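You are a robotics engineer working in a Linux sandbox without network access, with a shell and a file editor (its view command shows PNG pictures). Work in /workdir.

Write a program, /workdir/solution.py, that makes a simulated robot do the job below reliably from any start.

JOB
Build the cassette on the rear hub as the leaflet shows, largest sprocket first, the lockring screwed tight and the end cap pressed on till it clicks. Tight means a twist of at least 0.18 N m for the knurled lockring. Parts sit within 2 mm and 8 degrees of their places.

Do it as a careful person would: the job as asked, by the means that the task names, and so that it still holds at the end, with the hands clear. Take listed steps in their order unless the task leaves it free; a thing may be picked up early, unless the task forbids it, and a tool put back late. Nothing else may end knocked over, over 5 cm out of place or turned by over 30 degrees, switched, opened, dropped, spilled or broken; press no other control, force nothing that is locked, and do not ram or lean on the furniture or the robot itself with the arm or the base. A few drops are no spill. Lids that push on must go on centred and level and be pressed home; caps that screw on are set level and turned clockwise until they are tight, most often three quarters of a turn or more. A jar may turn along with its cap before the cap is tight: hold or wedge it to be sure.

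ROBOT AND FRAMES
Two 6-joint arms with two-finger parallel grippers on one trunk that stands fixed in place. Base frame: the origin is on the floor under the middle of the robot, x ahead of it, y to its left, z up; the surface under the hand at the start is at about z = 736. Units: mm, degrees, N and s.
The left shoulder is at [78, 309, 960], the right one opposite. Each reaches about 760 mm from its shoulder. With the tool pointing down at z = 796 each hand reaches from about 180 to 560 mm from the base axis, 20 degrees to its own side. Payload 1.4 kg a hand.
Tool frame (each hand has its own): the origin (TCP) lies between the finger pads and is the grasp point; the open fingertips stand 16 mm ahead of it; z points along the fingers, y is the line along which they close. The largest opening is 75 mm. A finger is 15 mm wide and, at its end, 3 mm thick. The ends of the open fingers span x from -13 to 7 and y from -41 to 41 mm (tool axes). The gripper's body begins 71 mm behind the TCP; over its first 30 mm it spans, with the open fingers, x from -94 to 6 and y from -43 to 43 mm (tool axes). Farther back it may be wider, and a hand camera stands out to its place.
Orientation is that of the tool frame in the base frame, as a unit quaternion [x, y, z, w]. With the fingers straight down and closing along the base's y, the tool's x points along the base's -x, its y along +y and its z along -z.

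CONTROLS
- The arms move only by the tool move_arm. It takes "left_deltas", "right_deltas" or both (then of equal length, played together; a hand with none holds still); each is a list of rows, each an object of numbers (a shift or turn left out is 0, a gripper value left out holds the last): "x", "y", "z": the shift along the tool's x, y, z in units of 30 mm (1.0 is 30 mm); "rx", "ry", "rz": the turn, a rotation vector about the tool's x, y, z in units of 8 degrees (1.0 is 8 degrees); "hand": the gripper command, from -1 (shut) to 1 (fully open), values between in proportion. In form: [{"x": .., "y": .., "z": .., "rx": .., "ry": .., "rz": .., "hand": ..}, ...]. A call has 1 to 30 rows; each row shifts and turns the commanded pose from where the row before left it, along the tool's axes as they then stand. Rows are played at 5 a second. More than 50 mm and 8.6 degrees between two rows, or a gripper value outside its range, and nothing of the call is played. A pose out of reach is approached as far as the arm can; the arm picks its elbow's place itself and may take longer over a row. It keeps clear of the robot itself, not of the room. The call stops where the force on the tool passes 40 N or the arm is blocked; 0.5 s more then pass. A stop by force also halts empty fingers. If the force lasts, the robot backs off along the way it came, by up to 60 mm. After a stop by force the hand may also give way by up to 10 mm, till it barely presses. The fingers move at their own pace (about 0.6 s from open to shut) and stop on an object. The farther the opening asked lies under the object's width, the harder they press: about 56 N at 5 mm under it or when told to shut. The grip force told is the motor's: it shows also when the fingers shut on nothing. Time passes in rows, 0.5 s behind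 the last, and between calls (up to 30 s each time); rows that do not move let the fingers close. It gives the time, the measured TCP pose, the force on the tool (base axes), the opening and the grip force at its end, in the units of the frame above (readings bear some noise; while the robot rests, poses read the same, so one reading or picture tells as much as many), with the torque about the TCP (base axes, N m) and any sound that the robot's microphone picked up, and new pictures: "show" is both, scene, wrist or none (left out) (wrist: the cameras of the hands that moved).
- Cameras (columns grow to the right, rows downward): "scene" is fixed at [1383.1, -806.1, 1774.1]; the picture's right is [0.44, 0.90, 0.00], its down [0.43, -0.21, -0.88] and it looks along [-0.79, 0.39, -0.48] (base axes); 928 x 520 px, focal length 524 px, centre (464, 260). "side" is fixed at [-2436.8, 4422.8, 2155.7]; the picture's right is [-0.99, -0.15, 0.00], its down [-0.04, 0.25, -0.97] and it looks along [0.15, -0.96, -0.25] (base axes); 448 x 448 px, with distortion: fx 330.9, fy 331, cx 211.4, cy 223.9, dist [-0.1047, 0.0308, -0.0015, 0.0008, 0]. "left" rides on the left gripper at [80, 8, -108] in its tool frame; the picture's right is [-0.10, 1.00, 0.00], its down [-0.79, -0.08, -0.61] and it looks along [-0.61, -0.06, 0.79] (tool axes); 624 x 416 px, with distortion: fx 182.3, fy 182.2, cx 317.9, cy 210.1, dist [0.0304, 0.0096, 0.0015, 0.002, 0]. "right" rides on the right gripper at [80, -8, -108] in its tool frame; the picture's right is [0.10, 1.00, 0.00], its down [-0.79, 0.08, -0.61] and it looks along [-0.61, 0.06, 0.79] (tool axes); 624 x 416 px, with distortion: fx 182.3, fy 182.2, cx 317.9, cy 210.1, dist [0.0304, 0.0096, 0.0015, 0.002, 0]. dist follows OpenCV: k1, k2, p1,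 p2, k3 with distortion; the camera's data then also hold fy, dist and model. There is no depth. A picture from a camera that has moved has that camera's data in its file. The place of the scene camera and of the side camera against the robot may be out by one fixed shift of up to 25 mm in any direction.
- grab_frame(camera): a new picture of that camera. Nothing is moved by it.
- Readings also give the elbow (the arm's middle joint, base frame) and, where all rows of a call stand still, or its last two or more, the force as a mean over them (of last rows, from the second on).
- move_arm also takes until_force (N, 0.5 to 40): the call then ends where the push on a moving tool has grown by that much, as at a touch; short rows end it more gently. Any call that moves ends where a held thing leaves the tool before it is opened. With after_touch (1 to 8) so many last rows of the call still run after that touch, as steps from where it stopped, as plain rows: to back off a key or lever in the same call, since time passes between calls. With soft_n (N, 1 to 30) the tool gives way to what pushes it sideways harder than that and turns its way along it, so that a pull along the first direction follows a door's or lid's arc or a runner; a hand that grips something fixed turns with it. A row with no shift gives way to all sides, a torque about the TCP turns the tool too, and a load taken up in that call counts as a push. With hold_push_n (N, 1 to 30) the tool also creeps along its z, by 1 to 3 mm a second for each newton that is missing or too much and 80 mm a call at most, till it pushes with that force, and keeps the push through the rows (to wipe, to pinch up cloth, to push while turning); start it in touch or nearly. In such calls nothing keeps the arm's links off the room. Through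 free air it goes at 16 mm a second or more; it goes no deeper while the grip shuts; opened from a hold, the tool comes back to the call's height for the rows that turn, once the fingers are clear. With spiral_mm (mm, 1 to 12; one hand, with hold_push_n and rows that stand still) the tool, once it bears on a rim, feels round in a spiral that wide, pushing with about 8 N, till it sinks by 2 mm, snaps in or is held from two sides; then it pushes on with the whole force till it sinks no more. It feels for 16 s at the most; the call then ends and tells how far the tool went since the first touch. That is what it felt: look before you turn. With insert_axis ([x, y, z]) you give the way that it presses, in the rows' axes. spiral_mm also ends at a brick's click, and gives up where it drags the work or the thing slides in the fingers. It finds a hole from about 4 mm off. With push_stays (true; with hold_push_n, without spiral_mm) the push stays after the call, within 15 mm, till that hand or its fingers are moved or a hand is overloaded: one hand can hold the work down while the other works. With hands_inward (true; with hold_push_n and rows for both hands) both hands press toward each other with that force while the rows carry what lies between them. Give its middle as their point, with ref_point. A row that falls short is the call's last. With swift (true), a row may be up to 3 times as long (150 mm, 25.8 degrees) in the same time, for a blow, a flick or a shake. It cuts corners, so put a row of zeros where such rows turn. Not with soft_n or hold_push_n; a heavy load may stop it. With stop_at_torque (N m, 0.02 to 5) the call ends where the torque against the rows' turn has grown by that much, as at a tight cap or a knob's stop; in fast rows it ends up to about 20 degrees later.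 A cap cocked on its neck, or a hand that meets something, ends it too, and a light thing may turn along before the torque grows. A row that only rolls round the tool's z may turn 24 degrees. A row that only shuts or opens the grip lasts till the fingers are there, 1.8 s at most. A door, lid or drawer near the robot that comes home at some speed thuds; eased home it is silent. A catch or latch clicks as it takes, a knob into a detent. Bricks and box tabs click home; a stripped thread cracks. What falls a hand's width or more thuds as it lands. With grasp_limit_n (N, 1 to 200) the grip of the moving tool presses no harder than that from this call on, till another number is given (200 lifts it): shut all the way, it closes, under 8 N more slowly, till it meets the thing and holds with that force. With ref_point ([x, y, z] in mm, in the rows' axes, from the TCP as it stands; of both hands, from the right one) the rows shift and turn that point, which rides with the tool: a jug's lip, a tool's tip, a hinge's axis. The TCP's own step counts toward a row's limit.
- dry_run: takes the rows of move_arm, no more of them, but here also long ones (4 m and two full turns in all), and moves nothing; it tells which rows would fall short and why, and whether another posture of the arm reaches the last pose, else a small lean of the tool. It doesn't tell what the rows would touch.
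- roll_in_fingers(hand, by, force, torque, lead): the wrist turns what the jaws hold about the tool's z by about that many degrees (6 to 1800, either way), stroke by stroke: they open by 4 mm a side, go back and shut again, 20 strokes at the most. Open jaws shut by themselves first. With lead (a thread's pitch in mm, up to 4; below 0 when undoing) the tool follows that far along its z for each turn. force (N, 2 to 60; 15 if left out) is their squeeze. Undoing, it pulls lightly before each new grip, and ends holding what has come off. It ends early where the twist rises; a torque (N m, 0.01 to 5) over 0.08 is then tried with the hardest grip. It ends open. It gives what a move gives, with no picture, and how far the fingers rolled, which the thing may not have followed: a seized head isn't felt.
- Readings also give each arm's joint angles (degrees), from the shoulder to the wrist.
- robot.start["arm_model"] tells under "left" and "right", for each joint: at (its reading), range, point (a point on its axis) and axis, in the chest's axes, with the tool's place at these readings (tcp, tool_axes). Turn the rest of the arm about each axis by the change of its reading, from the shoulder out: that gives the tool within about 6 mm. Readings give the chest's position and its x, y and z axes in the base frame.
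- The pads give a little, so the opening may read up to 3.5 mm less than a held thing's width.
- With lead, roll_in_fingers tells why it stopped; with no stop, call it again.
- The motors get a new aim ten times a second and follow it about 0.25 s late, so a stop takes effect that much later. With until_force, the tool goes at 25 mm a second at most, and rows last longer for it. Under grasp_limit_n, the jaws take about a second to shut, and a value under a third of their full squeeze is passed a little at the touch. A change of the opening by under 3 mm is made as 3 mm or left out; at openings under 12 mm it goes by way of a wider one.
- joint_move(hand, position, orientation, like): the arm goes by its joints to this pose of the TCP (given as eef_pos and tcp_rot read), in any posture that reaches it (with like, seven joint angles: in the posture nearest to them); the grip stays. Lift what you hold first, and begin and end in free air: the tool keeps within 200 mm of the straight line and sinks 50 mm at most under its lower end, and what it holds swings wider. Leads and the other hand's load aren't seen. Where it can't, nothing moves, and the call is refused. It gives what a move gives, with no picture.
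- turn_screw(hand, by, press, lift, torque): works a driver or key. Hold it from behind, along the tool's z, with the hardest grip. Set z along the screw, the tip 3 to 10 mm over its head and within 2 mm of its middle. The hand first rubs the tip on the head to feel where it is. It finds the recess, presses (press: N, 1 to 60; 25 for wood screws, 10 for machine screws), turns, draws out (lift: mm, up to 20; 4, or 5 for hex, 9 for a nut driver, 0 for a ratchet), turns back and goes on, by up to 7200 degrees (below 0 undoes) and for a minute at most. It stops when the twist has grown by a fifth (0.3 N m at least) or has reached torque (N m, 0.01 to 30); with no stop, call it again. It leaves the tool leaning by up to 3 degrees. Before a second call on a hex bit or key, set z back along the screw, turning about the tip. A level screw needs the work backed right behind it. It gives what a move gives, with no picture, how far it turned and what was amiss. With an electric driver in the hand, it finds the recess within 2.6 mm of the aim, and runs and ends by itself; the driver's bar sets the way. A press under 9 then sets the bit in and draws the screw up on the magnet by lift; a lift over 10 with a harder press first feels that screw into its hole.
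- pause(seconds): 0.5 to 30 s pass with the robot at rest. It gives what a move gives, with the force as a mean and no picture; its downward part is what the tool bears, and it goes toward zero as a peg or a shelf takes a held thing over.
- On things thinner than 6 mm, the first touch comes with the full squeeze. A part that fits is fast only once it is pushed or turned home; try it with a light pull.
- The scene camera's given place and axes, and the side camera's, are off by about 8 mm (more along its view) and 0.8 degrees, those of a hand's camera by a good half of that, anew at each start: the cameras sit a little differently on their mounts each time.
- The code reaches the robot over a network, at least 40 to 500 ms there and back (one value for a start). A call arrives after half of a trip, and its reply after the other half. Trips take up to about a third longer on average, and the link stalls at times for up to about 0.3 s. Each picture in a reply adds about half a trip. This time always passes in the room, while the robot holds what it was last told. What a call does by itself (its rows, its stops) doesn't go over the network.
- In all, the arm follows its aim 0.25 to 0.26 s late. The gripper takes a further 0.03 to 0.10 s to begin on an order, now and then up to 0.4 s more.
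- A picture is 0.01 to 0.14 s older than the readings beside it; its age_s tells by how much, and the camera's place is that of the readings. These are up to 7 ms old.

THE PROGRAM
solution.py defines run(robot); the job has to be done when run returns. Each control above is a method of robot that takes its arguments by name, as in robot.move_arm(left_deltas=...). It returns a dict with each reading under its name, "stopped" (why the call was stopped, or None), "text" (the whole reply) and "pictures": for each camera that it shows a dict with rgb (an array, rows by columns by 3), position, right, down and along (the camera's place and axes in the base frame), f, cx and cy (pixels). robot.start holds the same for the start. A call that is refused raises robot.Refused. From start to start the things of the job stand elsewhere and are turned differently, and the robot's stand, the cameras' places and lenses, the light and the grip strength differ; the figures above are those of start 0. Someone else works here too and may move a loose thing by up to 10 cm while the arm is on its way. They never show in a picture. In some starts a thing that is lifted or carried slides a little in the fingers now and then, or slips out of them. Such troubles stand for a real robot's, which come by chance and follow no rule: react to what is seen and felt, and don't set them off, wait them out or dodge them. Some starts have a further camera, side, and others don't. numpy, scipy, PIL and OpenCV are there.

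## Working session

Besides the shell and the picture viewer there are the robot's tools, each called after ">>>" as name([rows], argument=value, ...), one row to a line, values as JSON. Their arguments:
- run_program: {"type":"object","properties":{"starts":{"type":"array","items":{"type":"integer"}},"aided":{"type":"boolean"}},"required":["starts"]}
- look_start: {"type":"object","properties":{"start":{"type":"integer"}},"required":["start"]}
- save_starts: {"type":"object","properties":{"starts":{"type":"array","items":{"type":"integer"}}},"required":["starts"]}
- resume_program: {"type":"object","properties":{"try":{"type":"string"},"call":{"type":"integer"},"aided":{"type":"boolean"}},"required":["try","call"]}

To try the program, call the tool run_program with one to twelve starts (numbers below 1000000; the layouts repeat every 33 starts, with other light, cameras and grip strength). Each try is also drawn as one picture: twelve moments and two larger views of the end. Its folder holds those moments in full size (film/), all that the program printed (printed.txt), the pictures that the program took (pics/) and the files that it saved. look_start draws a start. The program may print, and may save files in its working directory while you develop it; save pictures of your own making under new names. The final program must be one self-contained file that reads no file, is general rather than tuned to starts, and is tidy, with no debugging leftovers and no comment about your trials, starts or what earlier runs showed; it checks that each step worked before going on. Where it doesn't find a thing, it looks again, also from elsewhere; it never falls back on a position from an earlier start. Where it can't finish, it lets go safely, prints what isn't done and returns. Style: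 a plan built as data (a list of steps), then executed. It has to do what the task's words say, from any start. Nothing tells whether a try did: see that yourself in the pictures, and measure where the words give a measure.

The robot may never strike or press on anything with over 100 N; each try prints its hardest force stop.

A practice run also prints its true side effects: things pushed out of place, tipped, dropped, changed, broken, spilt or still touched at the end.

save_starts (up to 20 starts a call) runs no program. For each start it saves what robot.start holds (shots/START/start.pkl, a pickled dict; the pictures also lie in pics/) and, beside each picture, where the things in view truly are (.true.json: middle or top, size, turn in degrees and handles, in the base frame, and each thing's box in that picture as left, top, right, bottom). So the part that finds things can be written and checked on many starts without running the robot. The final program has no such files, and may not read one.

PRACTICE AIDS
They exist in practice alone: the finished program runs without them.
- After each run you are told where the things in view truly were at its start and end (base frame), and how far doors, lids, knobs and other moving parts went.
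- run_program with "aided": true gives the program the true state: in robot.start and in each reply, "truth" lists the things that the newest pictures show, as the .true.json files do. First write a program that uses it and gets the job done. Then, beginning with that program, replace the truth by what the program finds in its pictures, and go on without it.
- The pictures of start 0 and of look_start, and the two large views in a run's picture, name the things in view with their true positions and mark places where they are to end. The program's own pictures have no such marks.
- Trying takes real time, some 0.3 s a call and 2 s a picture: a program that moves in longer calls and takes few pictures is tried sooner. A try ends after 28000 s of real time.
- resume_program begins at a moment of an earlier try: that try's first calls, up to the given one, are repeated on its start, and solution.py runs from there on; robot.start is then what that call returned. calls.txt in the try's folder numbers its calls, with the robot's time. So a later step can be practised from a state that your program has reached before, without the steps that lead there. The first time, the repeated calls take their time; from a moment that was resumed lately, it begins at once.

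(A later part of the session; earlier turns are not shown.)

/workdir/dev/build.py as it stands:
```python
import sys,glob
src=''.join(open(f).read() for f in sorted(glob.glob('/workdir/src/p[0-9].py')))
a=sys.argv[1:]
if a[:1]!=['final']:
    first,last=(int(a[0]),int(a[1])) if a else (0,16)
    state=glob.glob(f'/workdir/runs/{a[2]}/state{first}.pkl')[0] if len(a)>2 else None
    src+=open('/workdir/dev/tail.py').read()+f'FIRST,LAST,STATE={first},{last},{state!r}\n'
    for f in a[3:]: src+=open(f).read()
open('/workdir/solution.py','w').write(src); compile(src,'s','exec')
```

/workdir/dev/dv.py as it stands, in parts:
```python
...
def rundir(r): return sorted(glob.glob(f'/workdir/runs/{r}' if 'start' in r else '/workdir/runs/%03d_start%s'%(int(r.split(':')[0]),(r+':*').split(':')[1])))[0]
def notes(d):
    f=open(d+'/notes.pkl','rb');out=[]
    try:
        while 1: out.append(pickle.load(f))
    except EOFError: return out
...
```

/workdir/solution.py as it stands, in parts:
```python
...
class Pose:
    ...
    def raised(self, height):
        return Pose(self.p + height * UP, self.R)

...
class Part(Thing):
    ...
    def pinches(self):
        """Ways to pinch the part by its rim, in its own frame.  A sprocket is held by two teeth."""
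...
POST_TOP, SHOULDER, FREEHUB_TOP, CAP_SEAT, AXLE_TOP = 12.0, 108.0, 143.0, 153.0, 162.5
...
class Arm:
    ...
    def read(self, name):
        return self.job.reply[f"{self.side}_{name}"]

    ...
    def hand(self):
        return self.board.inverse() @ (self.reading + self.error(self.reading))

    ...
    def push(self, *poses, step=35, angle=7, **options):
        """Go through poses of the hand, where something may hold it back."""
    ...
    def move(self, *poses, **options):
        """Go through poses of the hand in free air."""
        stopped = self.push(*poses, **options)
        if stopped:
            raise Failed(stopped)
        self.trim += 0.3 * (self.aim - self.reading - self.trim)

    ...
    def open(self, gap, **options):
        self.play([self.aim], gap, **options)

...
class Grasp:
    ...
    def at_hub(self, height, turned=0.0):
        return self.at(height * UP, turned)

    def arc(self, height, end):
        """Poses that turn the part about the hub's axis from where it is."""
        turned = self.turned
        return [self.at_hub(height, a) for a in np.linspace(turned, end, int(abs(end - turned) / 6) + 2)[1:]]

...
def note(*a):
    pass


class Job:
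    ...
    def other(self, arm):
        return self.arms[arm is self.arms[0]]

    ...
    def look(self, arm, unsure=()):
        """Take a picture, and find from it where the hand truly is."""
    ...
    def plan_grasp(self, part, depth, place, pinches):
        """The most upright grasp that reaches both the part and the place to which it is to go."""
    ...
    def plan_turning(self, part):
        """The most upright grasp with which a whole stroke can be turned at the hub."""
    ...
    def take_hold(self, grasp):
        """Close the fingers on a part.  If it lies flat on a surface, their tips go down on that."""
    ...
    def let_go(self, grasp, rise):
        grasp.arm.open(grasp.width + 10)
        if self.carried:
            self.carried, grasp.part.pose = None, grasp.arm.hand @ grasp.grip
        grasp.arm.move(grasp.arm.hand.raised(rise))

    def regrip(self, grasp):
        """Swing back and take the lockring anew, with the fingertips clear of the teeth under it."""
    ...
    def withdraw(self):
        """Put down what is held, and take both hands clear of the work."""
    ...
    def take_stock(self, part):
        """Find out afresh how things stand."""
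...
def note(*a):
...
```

```bash
cd /workdir/runs; ls 033_start305 | tr '\n' ' '; ls 033_start305/pics | head -5; ls 033_start305/film; cat 033_start305/printed.txt; tail -3 033_start305/calls.txt | cut -c1-200; ls ../shots/0 ../shots/0/pics | head -20; cat ../shots/0/pics/*right.true.json | head -c 1500
```

```text
calls.txt film film.png log.txt notes.pkl pics printed.txt raw solution.py state0.pkl state1.pkl state10.pkl state11.pkl state12.pkl state13.pkl state14.pkl state15.pkl state2.pkl state3.pkl state4.pkl state5.pkl state6.pkl state7.pkl state8.pkl state9.pkl 000_left.json
000_left.png
000_right.json
000_right.png
000_scene.json
00_0s.png
01_37s.png
02_66s.png
03_102s.png
04_128s.png
05_183s.png
06_229s.png
07_320s.png
08_400s.png
09_547s.png
10_641s.png
11_738s.png
The cassette is built, the lockring is tight and the end cap has clicked on.
714 733.6 s grab_frame
715 736.1 s move_arm
716 738.0 s move_arm
../shots/0:
pics
start.pkl

../shots/0/pics:
000_left.json
000_left.png
000_left.true.json
000_right.json
000_right.png
000_right.true.json
000_scene.json
000_scene.png
000_scene.true.json
000_side.json
000_side.png
000_side.true.json
{"time_s": 0.0, "things": [{"name": "thick spacer", "centre": [479.0, -200.0, 762.0], "size": [41.0, 41.0, 4.0], "yaw": -94.0, "tilt": 0, "foot_top_z": [760.0, 764.0], "box": [320, 194, 337, 210]}, {"name": "seventeen tooth sprocket", "centre": [614.0, 277.0, 761.0], "size": [72.0, 72.0, 2.0], "yaw": -63.0, "tilt": 0, "foot_top_z": [760.0, 761.0], "box": [475, 251, 509, 269]}, {"name": "thin spacer", "centre": [389.0, -114.0, 761.0], "size": [41.0, 41.0, 3.0], "yaw": -94.0, "tilt": 0, "foot_top_z": [760.0, 763.0], "box": [366, 161, 388, 180]}, {"name": "sixteen tooth sprocket", "centre": [422.0, 290.0, 761.0], "size": [68.0, 68.0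, 2.0], "yaw": -86.0, "tilt": 0, "foot_top_z": [760.0, 761.0], "box": [540, 190, 590, 218]}, {"name": "thin spacer", "centre": [384.0, -194.0, 761.0], "size": [41.0, 41.0, 3.0], "yaw": -94.0, "tilt": 0, "foot_top_z": [760.0, 763.0], "box": [328, 153, 349, 174]}, {"name": "fifteen tooth sprocket", "centre": [512.0, 193.0, 761.0], "size": [64.0, 64.0, 2.0], "yaw": -109.0, "tilt": 0, "foot_top_z": [760.0, 761.0], "box": [470, 220, 504, 240]}, {"name": "thin spacer", "centre": [378.0, -274.0, 761.0], "size": [41.0, 41.0, 3.0], "yaw": -94.0, "tilt": 0, "foot_top_z": [760.0, 763.0], "box": [288, 146, 309, 166]}, {"name": "fourteen tooth sprocket", "centre": [410.0, 110.0, 761.0], "size": [60.0, 60.0, 2.0], "yaw": -132.0, "tilt": 0, "foot_top_z": [760.0, 761.0], "box": [462, 178, 498, 203]}, {"name": "thin spacer", "centre": [473.0, -280.0, 761.0], "size": [
```

```bash
cd /workdir/dev; python - <<'E'
from dv import *
import collections
for r in ('34:305','36:305','35:307','26:46','30:46','26:21'):
    N=notes(rundir(r));print(r)
    N=[n for n in N if n['truth']]
    for sel in ((N[:6],N[-4:]) if r[:2]>'31' else (N[-12:],)):
        D={}
        for n in sel:
            for t in n['truth']:
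                if t['name'][:4] in('thic','thin','knur','free') or 'sprocket' in t['name']: D[(t['centre'][2],t['name'][:5])]=t
        print('  ',' '.join('%s %d(%d,%d)%s'%(k[1],k[0]%100,t['foot_top_z'][0]%100,t['foot_top_z'][1]%100,'T%d'%t['tilt'] if t['tilt'] else '') for k,t in sorted(D.items())))
E
grep -E '^seated [ts]' ../runs/033_start305/log.txt | cut -c8-
```

```text
34:305
   freeh 24(43,6) seven 56(55,57) sixte 61(60,62) fifte 66(65,67) fourt 71(70,71) thirt 75(74,76) thin  78(76,79) twelv 80(79,81) thin  83(81,84) eleve 85(84,86) knurl 88(82,95)
   freeh 24(43,6) seven 56(55,57) sixte 61(60,62) fifte 66(65,67) fourt 71(70,72) thirt 76(75,77) thin  79(77,80) twelv 81(80,82) thin  83(82,85) eleve 86(85,87) knurl 88(82,95)
36:305
   freeh 24(43,6) seven 56(55,57) sixte 61(60,62) fifte 66(65,67) fourt 71(70,71) thirt 75(74,76) thin  78(76,79) twelv 80(79,81) thin  83(81,84) eleve 85(84,86) knurl 88(82,95)
   freeh 24(43,6) seven 56(55,57) sixte 61(60,62) fifte 66(65,67) fourt 71(70,72) thirt 76(75,77) thin  79(77,80) twelv 81(80,82) thin  84(82,85) eleve 86(85,87) knurl 88(82,95) knurl 89(82,95)
35:307
   freeh 27(45,8) seven 59(58,60) sixte 64(63,65) fifte 69(68,70) fourt 74(73,75) thirt 79(78,79) thin  81(79,83) twelv 83(83,84) thin  86(84,88) eleve 88(87,89) knurl 91(84,97)
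   freeh 27(45,8) seven 59(58,60) sixte 64(63,65) fifte 69(68,70) fourt 74(73,75) thirt 79(78,79) thin  81(79,83) twelv 83(83,84) thin  86(84,87) eleve 88(87,89) knurl 91(84,97)
26:46
   freeh 31(49,12) seven 63(62,64) sixte 68(67,69) fifte 73(72,74) fourt 78(77,79) thin  80(79,82) thirt 83(82,83) thin  85(83,87) twelv 87(87,88) thin  90(88,92) eleve 92(91,93) knurl 95(88,1)
30:46
   twelv 60(49,70)T21 freeh 31(49,12) seven 63(62,64) sixte 67(66,68) fifte 72(71,73)T180 fourt 77(76,78) thirt 82(81,83) thin  84(83,86) thin  87(86,89) eleve 90(89,91) knurl 95(88,1)
26:21
   freeh 30(48,11) seven 62(61,63) sixte 67(66,68) fifte 72(71,73) fourt 77(76,77) thin  79(77,81) thirt 81(81,82) thin  84(82,85) twelv 86(85,87) thin  89(87,90) eleve 91(90,92) knurl 94(87,0)
thick spacer (#15,#16) 0.60 [0.5 -0.6 -0.6 0.1 -0.0 -0.0]
sprocket 17 (#32,#33) 0.69 [-0.0 0.1 -0.0 0.0 0.0 -0.0]
thin spacer 1 (#47,#48) 0.59 [0.1 -0.4 -0.7 0.5 0.3 -0.0]
sprocket 16 (#60,#61) 0.69 [0.1 0.0 0.4 -0.0 -0.5 0.2]
thin spacer 2 (#73,#74) 0.58 [0.3 -0.4 -0.7 0.5 0.4 -0.0]
sprocket 15 (#84,#85) 0.65 [0.1 -0.0 0.1 -0.5 -0.1 0.1]
thin spacer 3 (#103,#104) 0.64 [0.3 -0.0 -0.7 0.5 0.5 0.0]
sprocket 14 (#114,#115) 0.67 [0.0 -0.1 0.1 0.2 -0.6 -0.3]
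thin spacer 4 (#125,#126) 0.62 [0.2 -0.1 -0.7 0.6 0.5 -0.0]
sprocket 13 (#140,#141) 0.66 [0.4 0.0 -0.1 0.1 -0.5 0.2]
thin spacer 5 (#155,#156) 0.60 [0.2 -0.1 -0.5 0.3 0.3 -0.0]
sprocket 12 (#168,#169) 0.64 [0.1 -0.3 0.0 -0.1 -0.2 0.1]
thin spacer 6 (#183,#184) 0.59 [-0.1 -0.2 -0.2 -0.1 0.7 0.0]
sprocket 11 (#194,#195) 0.62 [0.3 0.0 -0.2 0.2 0.1 0.0]
```

```bash
cd /workdir/dev; python - <<'E'
from dv import *
for r in ('26:46','30:46'):
    N=notes(rundir(r));print(r);last=None
    for i,n in enumerate(N):
        if n['tag']=='seated':
            D={}
            for m in N[i-2:i+1]:
              for t in m['truth']:
                if (t['name'][:4] in('thic','thin') or 'sprocket' in t['name']) and t['centre'][2]>850: D[(t['centre'][2],t['name'][:4])]=t
            s=' '.join('%s%d(%d,%d)%s'%('' if k[1]=='thin' else k[1][:3],k[0]%100,t['foot_top_z'][0]%10,t['foot_top_z'][1]%10,'T%d'%t['tilt'] if t['tilt'] else '') for k,t in sorted(D.items()))
            if s!=last: print('  ',n['part'][-8:],s)
            last=s
E
```

```text
26:46
   k spacer thi60(7,2)
   ocket 17 thi60(7,2) sev63(2,4)
   spacer 1 sev63(2,4) 65(4,7)
   ocket 16 sev63(2,4) 65(4,7) six68(7,9)
   spacer 2 sev63(2,4) six67(6,8) 70(8,1)
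   ocket 15 sev63(2,4) six67(6,8) 70(8,1) fif72(1,3)
   spacer 3 sev63(2,4) six67(6,8) fif72(1,3) 75(3,6)
   ocket 14 sev63(2,4) six67(6,8) fif72(1,3) 75(3,6) fou77(6,8)
   spacer 4 sev63(2,4) six67(6,8) fif72(1,3) fou77(6,8) 80(8,1)
   ocket 13 sev63(2,4) six67(6,8) fif72(1,3) fou77(6,8) 80(8,1) thi82(1,3)
   spacer 5 sev63(2,4) six67(6,8) fif72(1,3) fou77(6,8) thi82(1,3) 84(3,6)
   ocket 12 sev63(2,4) six67(6,8) fif72(1,3) fou77(6,8) 79(8,1) thi82(1,3) 84(3,6) twe87(6,8)
   spacer 6 sev63(2,4) six67(6,8) fif72(1,3) fou77(6,8) thi82(1,3) 84(3,6) twe87(6,8) 89(8,1)
   ocket 11 sev63(2,4) six67(6,8) fif72(1,3) fou77(6,8) 79(8,1) thi82(1,3) 84(3,6) twe87(6,8) 89(8,1) ele92(1,3)
   lockring sev63(2,4) six67(6,8) fif72(1,3) fou77(6,8) thi82(1,3) 84(3,6) twe87(6,8) 89(8,1) ele92(1,3)
   lockring sev63(2,4) six68(7,9) fif73(2,4) fou78(7,9) thi83(2,4) 85(4,7) twe88(7,8) 90(8,2) ele93(2,3)
   lockring sev63(2,4) six68(7,9) fif73(2,4) fou78(7,9) thi83(2,3) 85(3,7) twe87(7,8) 90(8,2) ele92(1,3)
   end cap sev63(2,4) six68(7,9) fif73(2,4) fou78(7,9) 80(9,2) thi83(2,3) 85(3,7) twe87(7,8) 90(8,2) ele92(1,3)
30:46
   k spacer thi60(7,2)
   ocket 17 thi60(7,2) sev63(2,4)
   spacer 1 sev63(2,4) 65(4,7)
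   ocket 16 sev63(2,4) 65(4,7) six68(7,9)
   spacer 2 sev63(2,4) six67(6,8) 70(8,1)
   ocket 15 sev63(2,4) six67(6,8) 70(8,1) fif72(2,3)T180
   spacer 3 sev63(2,4) six67(6,8) fif72(1,3)T180 75(3,6)
   ocket 14 sev63(2,4) six67(6,8) fif72(1,3)T180 75(3,6) fou77(6,8)
   spacer 4 sev63(2,4) six67(6,8) fif72(1,3)T180 fou77(6,8) 80(8,1)
   ocket 13 sev63(2,4) six67(6,8) fif72(1,3)T180 fou77(6,8) 80(8,1) thi82(1,3)
   spacer 5 sev63(2,4) six67(6,8) fif72(1,3)T180 fou77(6,8) thi82(1,3) 84(3,6)
   spacer 6 sev63(2,4) six67(6,8) fif72(1,3)T180 fou77(6,8) 79(8,1) thi82(1,3) 84(3,6) 87(6,9)
   ocket 11 sev63(2,4) six67(6,8) fif72(1,3)T180 fou77(6,8) thi82(1,3) 84(3,6) 87(6,9) ele90(9,1)
   lockring sev63(2,4) six68(7,9) fif73(2,4)T180 fou78(7,9) thi83(2,4) 85(4,7) 88(7,0) ele91(0,2)
   lockring sev63(2,4) six67(6,8) fif72(1,3)T180 fou77(6,8) thi82(1,3) 84(3,6) 87(6,9) ele90(9,1)
```

```bash
cd /workdir/dev; cat > x_ramp.py <<'E'

def _yaws(job,arm):
    T=job.robot.r.grab_frame(camera=job.other(arm).side)['truth'];D={t['name'][:4]:t for t in T}
    z=sum(t['centre'][2]+sum(t['foot_top_z']) for t in T if t['name'][:4] in ('elev','twel','thir'))%100
    return 'L%d s%d T%d,%d z%d k%d'%(D['knur']['yaw'],D['free']['yaw'],D['elev']['yaw'],D['twel']['yaw'],z,(D['knur']['centre'][2]+sum(D['knur']['foot_top_z']))%10)
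def _run(robot):
    global STROKE
    job=Job(robot);part=job.parts['lockring'];job.take_stock(part)
    g=job.plan_turning(part);arm=g.arm
    arm.move(g.at_hub(AXLE_TOP + 12), gap=g.width + 10);job.look(arm);arm.move(g.at_hub(job.top + 14), step=10)
    STROKE=0;job.regrip(g);h,t0=g.height,g.turned
    note('R start',_yaws(job,arm))
    for a,dz in SEQ:
        arm.push(g.at_hub(h+1+dz,t0-a))
        note('R %d %.1f M%.2f F%.0f'%(a,t0-g.turned,arm.read('moment')[2],arm.read('ft_force')[2]),_yaws(job,arm))
    arm.open(g.width+10);job.withdraw();note('R end',_yaws(job,arm))
E
python build.py 15 16 033_start305; echo "FIRST,LAST=14,15;SEQ=[(a,0) for a in [*range(-1,-8,-1),-10,-14,-18,-12,-8,-6,-4,-2,-1,0,1,2,3,4,5,2,0,-1,-2,-3,-4,-5,-7]]" >> ../solution.py; cat x_ramp.py >> ../solution.py
```

```text
(no output)
```

>>> resume_program(try="033_start305", call=665, aided=true)

```text
start 305: the program ran to its end; ended at 732 s after 76 calls; force stops 0; side effects: none; picture: runs/037_start305/film.png
truly, at the start (base frame, mm): thick spacer middle [490.0, -177.0, 757.0], turned -92.0 degrees; seventeen tooth sprocket middle [611.0, 304.0, 756.0], turned -61.0 degrees; thin spacer middle [399.0, -93.0, 756.0], turned -92.0 degrees; sixteen tooth sprocket middle [419.0, 311.0, 756.0], turned -84.0 degrees; thin spacer middle [396.0, -173.0, 756.0], turned -92.0 degrees; fifteen tooth sprocket middle [512.0, 218.0, 756.0], turned -107.0 degrees; thin spacer middle [392.0, -253.0, 756.0], turned -92.0 degrees; fourteen tooth sprocket middle [412.0, 131.0, 756.0], turned -130.0 degrees; thin spacer middle [487.0, -257.0, 756.0], turned -92.0 degrees; thirteen tooth sprocket middle [604.0, 124.0, 756.0], turned -153.0 degrees; thin spacer middle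 [582.0, -260.0, 756.0], turned -92.0 degrees; twelve tooth sprocket middle [515.0, 308.0, 756.0], turned -176.0 degrees; thin spacer middle [585.0, -180.0, 756.0], turned -92.0 degrees; eleven tooth sprocket middle [416.0, 221.0, 756.0], turned 161.0 degrees; knurled lockring middle [494.0, -97.0, 757.0], turned -2.0 degrees; axle end cap middle [588.0, -101.0, 758.0], turned -2.0 degrees
truly, at the end (base frame, mm): seventeen tooth sprocket middle [508.0, 17.0, 856.0], turned -92.0 degrees; sixteen tooth sprocket middle [508.0, 17.0, 861.0], turned -93.0 degrees; thin spacer middle [508.0, 17.0, 883.0], turned -76.0 degrees; fifteen tooth sprocket middle [508.0, 17.0, 866.0], turned -152.0 degrees; fourteen tooth sprocket middle [508.0, 17.0, 871.0], turned -152.0 degrees; thin spacer middle [508.0, 18.0, 878.0], turned -65.0 degrees; thirteen tooth sprocket middle [508.0, 18.0, 875.0], turned -152.0 degrees; twelve tooth sprocket middle [508.0, 17.0, 880.0], turned 147.0 degrees; eleven tooth sprocket middle [508.0, 18.0, 885.0], turned 146.0 degrees; knurled lockring middle [508.0, 18.0, 888.0], turned -4.0 degrees; axle end cap middle [589.0, -101.0, 758.0], turned -2.0 degrees; freehub stand middle [508.0, 18.0, 824.0], turned -92.0 degrees; cassette kit board middle [498.0, 18.0, 755.0], turned -92.0 degrees; folded blue t-shirt middle [664.0, -456.0, 783.0], turned -92.0 degrees; folded blue t-shirt middle [665.0, -456.0, 762.0], turned -91.0 degrees; blue t-shirt middle [709.0, 508.0, 762.0], its own corners (two of the hem, then the upper outer ends) [[631.0, 504.0, 732.0], [704.0, 512.0, 732.0], [756.0, 405.0, 732.0], [658.0, 586.0, 732.0]], the middle of its top edge [793.0, 481.0, 736.0], 20% lying open
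```

```bash
cd /workdir/runs; grep -E '^(R |!!|twists)|heard' 037*/log.txt | cut -c3-150 | sed 's/\.00//g'
```

```text
start L-10 s-92 T146,147 z20 k5
-1 -0.0 M-0.21 F2 L-10 s-92 T146,147 z20 k5
-2 -0.7 M-0.21 F0 L-9 s-92 T146,147 z20 k5
-3 -1.5 M-0.30 F2 L-8 s-92 T146,147 z20 k5
-4 -2.3 M-0.27 F0 L-8 s-92 T146,147 z20 k5
-5 -3.4 M-0.28 F1 L-7 s-92 T146,147 z20 k5
-6 -4.8 M-0.33 F2 L-5 s-92 T146,147 z20 k5
-7 -5.8 M-0.32 F2 L-4 s-92 T146,147 z20 k5
-10 -9.4 M-0.13 F1 L-1 s-92 T146,148 z29 k5
-14 -13.4 M-0.08 F2 L3 s-92 T147,148 z29 k5
-18 -17.3 M-0.11 F-1 L7 s-92 T147,148 z29 k5
-12 -13.1 M0.07 F2 L3 s-92 T147,148 z29 k5
-8 -8.9 M0.08 F2 L-1 s-92 T147,148 z29 k5
-6 -7.1 M0.09 F2 L-3 s-92 T146,147 z29 k5
-4 -5.1 M0.09 F0 L-5 s-92 T146,147 z29 k5
-2 -3.2 M0.12 F1 L-7 s-92 T146,147 z29 k5
-1 -2.3 M0.14 F1 L-8 s-92 T146,147 z29 k5
0 -1.7 M0.26 F2 L-8 s-92 T146,147 z20 k5
1 -1.0 M0.30 F0 L-9 s-92 T146,147 z20 k5
2 -0.2 M0.45 F0 L-10 s-92 T146,147 z20 k5
3 -0.1 M0.54 F-1 L-10 s-92 T146,147 z20 k5
4 0.3 M0.59 F-0 L-10 s-92 T146,147 z20 k5
5 0.8 M0.66 F0 L-10 s-92 T146,147 z20 k5
2 0.7 M0.20 F-0 L-10 s-92 T146,147 z20 k5
0 0.5 M-0.16 F0 L-10 s-92 T146,147 z20 k5
-1 -0.2 M-0.28 F-1 L-9 s-92 T146,147 z20 k5
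-2 -1.0 M-0.27 F0 L-9 s-92 T146,147 z20 k5
-3 -1.6 M-0.25 F2 L-8 s-92 T146,147 z20 k5
-4 -2.8 M-0.23 F1 L-7 s-92 T146,147 z20 k5
-5 -3.5 M-0.28 F2 L-6 s-92 T146,147 z20 k5
-7 -5.6 M-0.28 F2 L-4 s-92 T146,147 z20 k5
end L-4 s-92 T146,147 z20 k5
```

```bash
cd /workdir/dev; python - <<'E'
from dv import *
for d in sorted(glob.glob('/workdir/runs/026*')+glob.glob('/workdir/runs/030*')):
    N=notes(d);last=None;k=0;out=[]
    for i,n in enumerate(N):
        if n['tag']=='seated' and n['part'] in('lockring','end cap'):
            D={}
            for m in N[i-2:i+1]:
                T=[t for t in m['truth'] if t['centre'][2]>800 and (t['name'][:4] in('thic','thin','free') or 'sprocket' in t['name'])]
                z0=[t['centre'][2] for t in T if t['name'][:4]=='seve']
                for t in T:
                    if z0: D[round((t['centre'][2]-z0[0])/5-.5*(t['name'][:4]=='thin'))*2+(t['name'][:4]=='thin')]=t['centre'][2]+sum(t['foot_top_z'])
            if last:
                ch={a:int(D[a]-last[a]) for a in sorted(D) if a in last and D[a]!=last[a]}
                if ch: out.append('%d%s:%s'%(k,n['part'][0],ch if len(ch)<6 else 'ALL%+d'%sum(ch.values())))
            last={**(last or {}),**D};k+=1
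    if k: print(d[-11:],k,*out)
E
```

```text
026_start13 15 6l:ALL+18
026_start21 15 6l:ALL+20 12l:{8: -1, 11: -1, 12: -1} 13l:{9: -1, 10: -1}
026_start23 15 6l:ALL+29 12l:ALL-29 13l:ALL+24
026_start26 15 6l:ALL+18
026_start30 15 6l:ALL+27 7l:ALL-27 8l:ALL+27 9l:ALL-27 10l:ALL+27 11l:ALL-27 12l:ALL+27
026_start39 15 6l:ALL+17 7l:{9: 2}
026_start46 15 6l:ALL+21 13l:{8: -1, 9: -1, 10: -1, 12: -2}
026_start57 15 6l:ALL+19
026_start61 15 6l:ALL+17 7l:ALL-17 8l:ALL+17
030_start21 15 5l:ALL+20 12l:ALL-20 13l:ALL+15
030_start46 15 12l:{2: 3, 4: 3, 6: 3, 8: 3, 9: 3} 13l:{2: -3, 4: -3, 6: -3, 8: -3, 9: -3}
```

```bash
cd /workdir/dev; python - <<'E'
s=open('x_ramp.py').read()
s=s.replace("""    z=sum(t['centre'][2]+sum(t['foot_top_z']) for t in T if t['name'][:4] in ('elev','twel','thir'))%100\n""",
"""    z=''.join('%d'%((t['centre'][2]+sum(t['foot_top_z']))%5) for t in sorted(T,key=lambda t:t['centre'][2]) if t['centre'][2]>800 and ('sprocket' in t['name'] or t['name'][:4]=='free' or t['name'][:4]=='thin' and t['centre'][2]>D['thir']['centre'][2]))\n""").replace('z%d','z%s')
open('x_ramp.py','w').write(s)
E
python build.py 15 16 033_start307; echo "FIRST,LAST=14,15;SEQ=[(a,0) for a in [*range(-6,-61,-6),*range(-54,25,6),18,12,6,0,-6,-12]]+[(a,-12) for a in (-12,-9,-6,-3)]+[(a,3) for a in (-12,-15,-12,-9,-6,-3)]" >> ../solution.py; cat x_ramp.py >> ../solution.py
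```

```text
(no output)
```

>>> resume_program(try="033_start307", call=832, aided=true)

```text
start 307: the program ran to its end; ended at 1214 s after 95 calls; force stops 0; side effects: none; picture: runs/038_start307/film.png
truly, at the start (base frame, mm): thick spacer middle [470.0, -121.0, 760.0], turned -93.0 degrees; seventeen tooth sprocket middle [597.0, 358.0, 758.0], turned -62.0 degrees; thin spacer middle [379.0, -37.0, 759.0], turned -93.0 degrees; sixteen tooth sprocket middle [405.0, 368.0, 758.0], turned -85.0 degrees; thin spacer middle [375.0, -116.0, 759.0], turned -93.0 degrees; fifteen tooth sprocket middle [496.0, 273.0, 758.0], turned -108.0 degrees; thin spacer middle [371.0, -196.0, 759.0], turned -93.0 degrees; fourteen tooth sprocket middle [396.0, 188.0, 758.0], turned -131.0 degrees; thin spacer middle [466.0, -201.0, 759.0], turned -93.0 degrees; thirteen tooth sprocket middle [587.0, 178.0, 758.0], turned -154.0 degrees; thin spacer middle [560.0, -206.0, 759.0], turned -93.0 degrees; twelve tooth sprocket middle [501.0, 363.0, 758.0], turned -177.0 degrees; thin spacer middle [565.0, -126.0, 759.0], turned -93.0 degrees; eleven tooth sprocket middle [400.0, 278.0, 758.0], turned 160.0 degrees; knurled lockring middle [474.0, -42.0, 760.0], turned -3.0 degrees; axle end cap middle [569.0, -46.0, 760.0], turned -3.0 degrees
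truly, at the end (base frame, mm): seventeen tooth sprocket middle [480.0, 73.0, 859.0], turned -82.0 degrees; sixteen tooth sprocket middle [481.0, 73.0, 864.0], turned -83.0 degrees; thin spacer middle [480.0, 73.0, 886.0], turned -71.0 degrees; fifteen tooth sprocket middle [481.0, 73.0, 869.0], turned -142.0 degrees; fourteen tooth sprocket middle [480.0, 73.0, 874.0], turned -143.0 degrees; thin spacer middle [481.0, 73.0, 881.0], turned -60.0 degrees; thirteen tooth sprocket middle [480.0, 73.0, 879.0], turned -143.0 degrees; twelve tooth sprocket middle [480.0, 73.0, 883.0], turned 156.0 degrees; eleven tooth sprocket middle [480.0, 73.0, 888.0], turned 155.0 degrees; knurled lockring middle [480.0, 73.0, 891.0], turned -23.0 degrees; axle end cap middle [569.0, -47.0, 760.0], turned -3.0 degrees; freehub stand middle [480.0, 73.0, 827.0], turned -83.0 degrees; cassette kit board middle [480.0, 73.0, 757.0], turned -93.0 degrees; folded blue t-shirt middle [639.0, -403.0, 785.0], turned -93.0 degrees; folded blue t-shirt middle [641.0, -402.0, 764.0], turned -92.0 degrees; blue t-shirt middle [698.0, 561.0, 765.0], its own corners (two of the hem, then the upper outer ends) [[620.0, 558.0, 735.0], [693.0, 564.0, 735.0], [743.0, 457.0, 734.0], [648.0, 639.0, 734.0]], the middle of its top edge [781.0, 532.0, 739.0], 20% lying open
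```

```bash
cd /workdir/runs; grep -E '^(R |!!|twists)|heard' 038*/log.txt | cut -c3-150 | sed 's/\.00//g'
```

```text
start L-23 s-97 T141,143 z0222213034 k2
-6 -4.0 M-0.35 F2 L-23 s-97 T141,143 z0222213034 k2
-12 -9.3 M-0.39 F0 L-20 s-97 T141,143 z0222213034 k2
-18 -15.4 M-0.36 F-2 L-14 s-97 T142,143 z0222213034 k2
-24 -22.1 M-0.26 F-1 L-8 s-97 T142,143 z0222223034 k2
-30 -28.3 M-0.22 F-2 L-1 s-97 T142,143 z0222223134 k2
-36 -34.5 M-0.18 F-1 L5 s-97 T142,143 z0222223134 k2
-42 -41.0 M-0.10 F-3 L11 s-97 T142,143 z0222223130 k2
-48 -46.9 M-0.10 F-1 L17 s-97 T142,143 z0222223130 k2
-54 -52.9 M-0.08 F0 L23 s-97 T142,143 z0222223130 k2
-60 -58.7 M-0.07 F0 L29 s-97 T143,143 z0222223231 k2
-54 -54.3 M0.12 F-2 L25 s-97 T142,143 z0222223130 k2
-48 -48.3 M0.05 F3 L19 s-97 T142,143 z0222223130 k2
-42 -42.9 M0.08 F3 L13 s-97 T142,143 z0222223130 k2
-36 -36.9 M0.11 F1 L7 s-97 T141,143 z0222223130 k2
-30 -30.6 M0.14 F4 L1 s-97 T141,143 z0222223134 k2
-24 -25.7 M0.17 F2 L-4 s-97 T141,143 z0222223034 k2
-18 -19.6 M0.28 F1 L-10 s-97 T141,143 z0222213034 k2
-12 -14.1 M0.36 F0 L-15 s-97 T141,142 z0222213034 k2
-6 -8.8 M0.52 F-2 L-20 s-97 T141,142 z0222213034 k2
0 -3.5 M0.54 F-0 L-26 s-97 T141,142 z0222213034 k2
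6 1.8 M0.69 F1 L-31 s-97 T141,142 z0222213024 k2
12 6.9 M0.82 F4 L-36 s-97 T141,142 z0222213024 k2
18 13.9 M0.72 F-1 L-42 s-101 T136,138 z0222213024 k2
24 19.9 M0.69 F-1 L-47 s-106 T131,132 z0222213024 k2
18 19.4 M-0.18 F-3 L-47 s-106 T131,132 z0222213024 k2
12 15.9 M-0.67 F2 L-46 s-105 T133,134 z0222213024 k2
6 10.6 M-0.77 F2 L-41 s-101 T137,138 z0222213024 k2
0 4.5 M-0.71 F-0 L-36 s-96 T141,143 z0222213024 k2
-6 -2.0 M-0.66 F-0 L-30 s-91 T147,149 z0222213024 k2
-12 -7.8 M-0.63 F-1 L-25 s-86 T152,154 z0222213024 k2
-12 -7.9 M-0.51 F16 L-25 s-86 T152,154 z0222213024 k2
-9 -7.9 M-0.06 F16 L-25 s-86 T152,154 z0222213024 k2
-6 -7.3 M0.29 F15 L-25 s-86 T152,154 z0222213024 k2
-3 -6.0 M0.50 F16 L-25 s-86 T152,154 z0222213024 k2
-12 -8.8 M-0.43 F-8 L-22 s-83 T155,156 z0222213024 k2
-15 -11.8 M-0.49 F-8 L-19 s-80 T158,159 z0222213024 k2
-12 -11.7 M0.01 F-0 L-20 s-80 T158,159 z0222213024 k2
-9 -11.4 M0.39 F-0 L-20 s-80 T158,159 z0222213024 k2
-6 -9.9 M0.67 F1 L-20 s-80 T158,159 z0222213024 k2
-3 -6.8 M0.63 F-0 L-23 s-83 T155,156 z0222213024 k2
end L-23 s-83 T155,156 z0222213024 k2
```

```bash
cd /workdir/dev; cat > x_clamp.py <<'E'

def _yaws(job,arm):
    T=job.robot.r.grab_frame(camera=job.other(arm).side)['truth'];D={t['name'][:4]:t for t in T}
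    z=''.join('%d'%((t['centre'][2]+sum(t['foot_top_z']))%5) for t in sorted(T,key=lambda t:t['centre'][2]) if t['centre'][2]>800 and ('sprocket' in t['name'] or t['name'][:4]=='free' or t['name'][:4]=='thin' and t['centre'][2]>D['thir']['centre'][2]))
    return 'L%d s%d T%d,%d z%s'%(D['knur']['yaw'],D['free']['yaw'],D['seve']['yaw'],D['sixt']['yaw'],z)
def _run(robot):
    global STROKE
    job=Job(robot);part=job.parts['lockring'];job.take_stock(part);STROKE=0
    def ring(SEQ):
        g=job.plan_turning(part);arm=g.arm
        arm.move(g.at_hub(AXLE_TOP + 12), gap=g.width + 10);job.look(arm);arm.move(g.at_hub(job.top + 14), step=10)
        job.regrip(g);h,t0=g.height,g.turned
        for a,dz in SEQ:
            arm.push(g.at_hub(h+1+dz,t0-a))
            note('R ring %d M%.2f F%.0f'%(a,arm.read('moment')[2],arm.read('ft_force')[2]),_yaws(job,arm))
        job.let_go(g,40)
    def cog():
        p=job.parts['sprocket 17'];g=job.plan_grasp(p,4,p.pose.p,p.pinches());arm=g.arm;job.take_hold(g);g.yaw=p.pose.yaw;h,t0=g.height,g.turned
        for a in (1.5,3,4.5,0,-1.5,-3,-4.5,0):
            arm.push(g.at_hub(h,t0-a))
            note('R cog %.1f %.1f M%.2f'%(a,t0-g.turned,arm.read('moment')[2]),_yaws(job,arm))
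        job.let_go(g,75)
    cog();ring([(-10,0),(-20,0)]);cog();ring([(-10,0),(-20,0)]);cog()
    ring([(-10,0),(-10,-20),(-5,-20),(0,-20),(5,-20),(10,-20),(15,-20),(20,-20),(25,-20),(30,-20),(35,-20),(40,-20),(45,-20),(50,-20),(55,-20),(60,-20),(65,-20)])
    job.withdraw()
E
python build.py 15 16 033_start307; echo "FIRST,LAST=14,15" >> ../solution.py; cat x_clamp.py >> ../solution.py
```

```text
(no output)
```

>>> resume_program(try="033_start307", call=832, aided=true)

```text
start 307: the program ran to its end; ended at 1294 s after 165 calls; force stops 0; side effects: none; picture: runs/039_start307/film.png
truly, at the start (base frame, mm): thick spacer middle [470.0, -121.0, 760.0], turned -93.0 degrees; seventeen tooth sprocket middle [597.0, 358.0, 758.0], turned -62.0 degrees; thin spacer middle [379.0, -37.0, 759.0], turned -93.0 degrees; sixteen tooth sprocket middle [405.0, 368.0, 758.0], turned -85.0 degrees; thin spacer middle [375.0, -116.0, 759.0], turned -93.0 degrees; fifteen tooth sprocket middle [496.0, 273.0, 758.0], turned -108.0 degrees; thin spacer middle [371.0, -196.0, 759.0], turned -93.0 degrees; fourteen tooth sprocket middle [396.0, 188.0, 758.0], turned -131.0 degrees; thin spacer middle [466.0, -201.0, 759.0], turned -93.0 degrees; thirteen tooth sprocket middle [587.0, 178.0, 758.0], turned -154.0 degrees; thin spacer middle [560.0, -206.0, 759.0], turned -93.0 degrees; twelve tooth sprocket middle [501.0, 363.0, 758.0], turned -177.0 degrees; thin spacer middle [565.0, -126.0, 759.0], turned -93.0 degrees; eleven tooth sprocket middle [400.0, 278.0, 758.0], turned 160.0 degrees; knurled lockring middle [474.0, -42.0, 760.0], turned -3.0 degrees; axle end cap middle [569.0, -46.0, 760.0], turned -3.0 degrees
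truly, at the end (base frame, mm): seventeen tooth sprocket middle [487.0, 75.0, 859.0], turned -95.0 degrees; sixteen tooth sprocket middle [487.0, 75.0, 864.0], turned -96.0 degrees; thin spacer middle [487.0, 74.0, 886.0], turned -85.0 degrees; fifteen tooth sprocket middle [487.0, 74.0, 869.0], turned -156.0 degrees; fourteen tooth sprocket middle [487.0, 75.0, 874.0], turned -156.0 degrees; thirteen tooth sprocket middle [487.0, 74.0, 879.0], turned -157.0 degrees; twelve tooth sprocket middle [487.0, 75.0, 883.0], turned 143.0 degrees; eleven tooth sprocket middle [487.0, 75.0, 888.0], turned 141.0 degrees; knurled lockring middle [487.0, 75.0, 891.0], turned -39.0 degrees; axle end cap middle [569.0, -47.0, 760.0], turned -3.0 degrees; freehub stand middle [487.0, 75.0, 827.0], turned -97.0 degrees; cassette kit board middle [480.0, 73.0, 757.0], turned -93.0 degrees; folded blue t-shirt middle [639.0, -403.0, 785.0], turned -93.0 degrees; folded blue t-shirt middle [641.0, -402.0, 764.0], turned -92.0 degrees; blue t-shirt middle [698.0, 561.0, 765.0], its own corners (two of the hem, then the upper outer ends) [[620.0, 558.0, 735.0], [693.0, 564.0, 735.0], [743.0, 457.0, 734.0], [648.0, 639.0, 734.0]], the middle of its top edge [781.0, 532.0, 739.0], 20% lying open; cassette leaflet middle [787.0, 110.0, 866.0], turned -102.0 degrees
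```

```bash
cd /workdir/runs; grep -E '^(R |!!|twists)|heard' 039*/log.txt | cut -c3-150 | sed 's/\.00//g'
```

```text
cog 1.5 0.0 M0.24 L-23 s-97 T-96,-97 z0222203424
cog 3.0 0.1 M0.39 L-23 s-97 T-97,-97 z0222203424
cog 4.5 0.8 M0.59 L-23 s-97 T-97,-97 z0222203424
cog 0.0 0.4 M-0.09 L-23 s-97 T-97,-97 z0222203424
cog -1.5 0.2 M-0.25 L-23 s-97 T-97,-97 z0222203424
cog -3.0 -0.5 M-0.37 L-22 s-97 T-96,-97 z0222203424
cog -4.5 -1.7 M-0.43 L-21 s-97 T-95,-95 z0222203424
cog 0.0 -1.2 M0.15 L-21 s-97 T-95,-96 z0222203424
ring -10 M-0.34 F0 L-14 s-97 T-95,-96 z022221034
ring -20 M-0.19 F0 L-3 s-97 T-95,-96 z022222034
cog 1.5 0.2 M0.12 L-2 s-97 T-95,-96 z0222213034
cog 3.0 0.9 M0.29 L-3 s-97 T-96,-96 z0222213034
cog 4.5 2.1 M0.43 L-4 s-97 T-97,-98 z0222213034
cog 0.0 1.2 M-0.16 L-3 s-97 T-97,-97 z0222213034
cog -1.5 0.3 M-0.26 L-2 s-97 T-96,-96 z0222213034
cog -3.0 -0.6 M-0.46 L-2 s-97 T-95,-95 z0222213034
cog -4.5 -0.8 M-0.59 L-2 s-97 T-95,-95 z0222213034
cog 0.0 -0.4 M-0.02 L-2 s-97 T-95,-95 z0222213034
ring -10 M-0.13 F1 L7 s-97 T-95,-95 z022222130
ring -20 M-0.07 F-0 L17 s-97 T-95,-95 z022222130
cog 1.5 0.8 M0.09 L17 s-97 T-96,-96 z0222223130
cog 3.0 2.3 M0.15 L17 s-97 T-98,-98 z0222223130
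cog 4.5 3.1 M0.21 L17 s-97 T-99,-98 z0222223130
cog 0.0 1.0 M-0.12 L17 s-97 T-97,-96 z0222223130
cog -1.5 -0.2 M-0.12 L17 s-97 T-95,-95 z0222223130
cog -3.0 -1.2 M-0.21 L17 s-97 T-95,-95 z0222223130
cog -4.5 -1.4 M-0.47 L17 s-97 T-94,-95 z0222223130
cog 0.0 -0.2 M0.04 L17 s-97 T-95,-96 z0222223130
ring -10 M-0.07 F3 L26 s-97 T-95,-96 z022222130
ring -10 M-0.05 F24 L26 s-97 T-95,-96 z022222130
ring -5 M0.06 F22 L23 s-97 T-95,-96 z022222130
ring 0 M0.10 F20 L18 s-97 T-95,-96 z022222130
ring 5 M0.10 F23 L13 s-97 T-95,-96 z022222130
ring 10 M0.09 F23 L8 s-97 T-95,-96 z022222130
ring 15 M0.14 F21 L3 s-97 T-95,-96 z022221034
ring 20 M0.17 F22 L-2 s-97 T-95,-96 z022221034
ring 25 M0.31 F22 L-6 s-97 T-95,-96 z022221034
ring 30 M0.28 F22 L-11 s-97 T-95,-96 z022221034
ring 35 M0.41 F21 L-15 s-97 T-95,-96 z022221034
ring 40 M0.45 F22 L-20 s-97 T-95,-96 z022221024
ring 45 M0.54 F20 L-23 s-97 T-95,-96 z022221024
ring 50 M0.68 F21 L-28 s-97 T-95,-96 z022221024
ring 55 M0.78 F19 L-32 s-97 T-95,-96 z022221024
ring 60 M0.86 F18 L-34 s-97 T-95,-96 z022221024
ring 65 M0.14 F21 L-39 s-97 T-95,-96 z022221024
```

```bash
cd /workdir/runs; tail -9 039*/log.txt | cut -c1-220; grep -h heard 03*/log.txt | grep -o 'heard.*' | sed -E 's/[0-9.]+ s//' | sort | uniq -c | sort -rn | head
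```

```text
R ring 55 M0.78 F19 L-32 s-97 T-95,-96 z022221024
   c947 t1284 l 1r  p[485.8 79.9 903.9] F[-4.8 2.3 17.5] M[-0.1, -0.07, 0.86] g37.6/51  
R ring 60 M0.86 F18 L-34 s-97 T-95,-96 z022221024
   c948 t1286 l 1r  p[486.3 80.7 903.1] F[0.7 1.0 21.0] M[-0.09, 0.18, 0.14] g37.8/53  
R ring 65 M0.14 F21 L-39 s-97 T-95,-96 z022221024
   c949 t1288 l 1r  p[490.3 80.5 902.8] F[1.4 0.4 18.9] M[-0.03, 0.36, 0.02] g48.5/0  
   c950 t1289 l 4r  p[490.1 79.8 942.3] F[-5.7 2.3 -1.4] M[-0.01, -0.03, 0.0] g48.7/0  
   c951 t1293 l 14r  p[400.3 297.3 938.0] F[3.6 -0.6 0.7] M[-0.03, 0.01, -0.02] g48.7/0  
   c952 t1294 r 3r  p[356.6 -130.7 943.2] F[1.9 1.5 0.6] M[0.02, 0.01, 0.03] g49.4/0  
     15 heard: thud
     14 heard: snap
      3 heard: thud stops so far: 1, the hardest at 45 N
      1 heard: thud stopped in row 16 (left hand): the held thing left the tool; the commanded pose is now the measured one
      1 heard: thud stopped in row 12 (left hand): the held thing left the tool; the commanded pose is now the measured one
```

```bash
cd /workdir/dev; python - <<'E'
from dv import *
rel=dict(zip([300,301,302,303,305,306,307,308,311,312,313,314],[74,73,75,72,82,68,74,75,71,72,72,70]))
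for s in rel:
    N=[n for n in notes(rundir('33:%d'%s)) if n['tag']=='seated' and n['part']=='lockring']
    y=Pose(*N[0]['poses']['lockring']).yaw
    print(s,round(y),round(rel[s]-90-y),end=' | ')
E
cat > x_time.py <<'E'

def _z(job,arm):
    T=job.robot.r.grab_frame(camera=job.other(arm).side);D={t['name'][:4]:t for t in T['truth']}
    return 'H' if D['thir']['centre'][2]>878.5 else '_'
def _run(robot):
    global STROKE
    job=Job(robot);part=job.parts['lockring'];job.take_stock(part)
    g=job.plan_turning(part);arm=g.arm
    arm.move(g.at_hub(AXLE_TOP + 12), gap=g.width + 10);job.look(arm);arm.move(g.at_hub(job.top + 14), step=10)
    def series(tag,n,dt):
        s=''
        for _ in range(n): s+=_z(job,arm);job.reply=job.robot.r.pause(seconds=dt)
        note('R',tag,s,job.reply['time'])
    STROKE=-45
    for i in range(2):
        job.regrip(g);arm.push(*g.arc(g.height+1,45));series('held',12,1);arm.open(g.width+10);series('open',12,1)
    arm.move(arm.hand.raised(40));series('away',16,2);arm.move(g.at_hub(job.top + 14,45), step=10)
    STROKE=45;job.regrip(g);h=g.height;s=''
    for a in range(40,-46,-5): arm.push(g.at_hub(h-1.5,a));s+=_z(job,arm)
    note('R turning',s);job.let_go(g,40)
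E
python build.py 15 16 033_start307; echo "FIRST,LAST=14,15" >> ../solution.py; cat x_time.py >> ../solution.py
```

```text
300 13 -29 | 301 12 -29 | 302 15 -30 | 303 5 -23 | 305 7 -15 | 306 7 -29 | 307 14 -30 | 308 13 -28 | 311 9 -28 | 312 9 -27 | 313 13 -31 | 314 10 -30 | 
```

>>> resume_program(try="033_start307", call=832, aided=true)

```text
start 307: the program ran to its end; ended at 1366 s after 193 calls; force stops 0; side effects: none; picture: runs/040_start307/film.png
truly, at the start (base frame, mm): thick spacer middle [470.0, -121.0, 760.0], turned -93.0 degrees; seventeen tooth sprocket middle [597.0, 358.0, 758.0], turned -62.0 degrees; thin spacer middle [379.0, -37.0, 759.0], turned -93.0 degrees; sixteen tooth sprocket middle [405.0, 368.0, 758.0], turned -85.0 degrees; thin spacer middle [375.0, -116.0, 759.0], turned -93.0 degrees; fifteen tooth sprocket middle [496.0, 273.0, 758.0], turned -108.0 degrees; thin spacer middle [371.0, -196.0, 759.0], turned -93.0 degrees; fourteen tooth sprocket middle [396.0, 188.0, 758.0], turned -131.0 degrees; thin spacer middle [466.0, -201.0, 759.0], turned -93.0 degrees; thirteen tooth sprocket middle [587.0, 178.0, 758.0], turned -154.0 degrees; thin spacer middle [560.0, -206.0, 759.0], turned -93.0 degrees; twelve tooth sprocket middle [501.0, 363.0, 758.0], turned -177.0 degrees; thin spacer middle [565.0, -126.0, 759.0], turned -93.0 degrees; eleven tooth sprocket middle [400.0, 278.0, 758.0], turned 160.0 degrees; knurled lockring middle [474.0, -42.0, 760.0], turned -3.0 degrees; axle end cap middle [569.0, -46.0, 760.0], turned -3.0 degrees
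truly, at the end (base frame, mm): seventeen tooth sprocket middle [487.0, 75.0, 859.0], turned -96.0 degrees; sixteen tooth sprocket middle [487.0, 75.0, 864.0], turned -97.0 degrees; thin spacer middle [487.0, 75.0, 886.0], turned -84.0 degrees; fifteen tooth sprocket middle [487.0, 75.0, 869.0], turned -156.0 degrees; fourteen tooth sprocket middle [487.0, 75.0, 874.0], turned -156.0 degrees; thin spacer middle [487.0, 74.0, 881.0], turned -74.0 degrees; thirteen tooth sprocket middle [487.0, 75.0, 879.0], turned -157.0 degrees; twelve tooth sprocket middle [487.0, 75.0, 884.0], turned 143.0 degrees; eleven tooth sprocket middle [487.0, 75.0, 889.0], turned 143.0 degrees; knurled lockring middle [487.0, 75.0, 891.0], turned 61.0 degrees; axle end cap middle [569.0, -46.0, 760.0], turned -3.0 degrees; freehub stand middle [487.0, 75.0, 827.0], turned -97.0 degrees; cassette kit board middle [480.0, 73.0, 757.0], turned -93.0 degrees; cassette leaflet middle [787.0, 110.0, 866.0], turned -102.0 degrees; folded blue t-shirt middle [639.0, -403.0, 785.0], turned -93.0 degrees; folded blue t-shirt middle [641.0, -402.0, 764.0], turned -92.0 degrees
```

```bash
cd /workdir/runs; grep -E '^(R |!!|twists)|heard' 040*/log.txt | cut -c3-150 | sed 's/\.00//g'
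```

```text
held HHHHHHHHHHHH 1182.20
open HHHHHHHHHHHH 1210.20
held HHHHHHHHHHHH 1249
open HHHHHHHHHHHH 1276.80
away HHHHHHHHHHHHHHHH 1329.80
turning HHHHHHHH_____HHHHH
```

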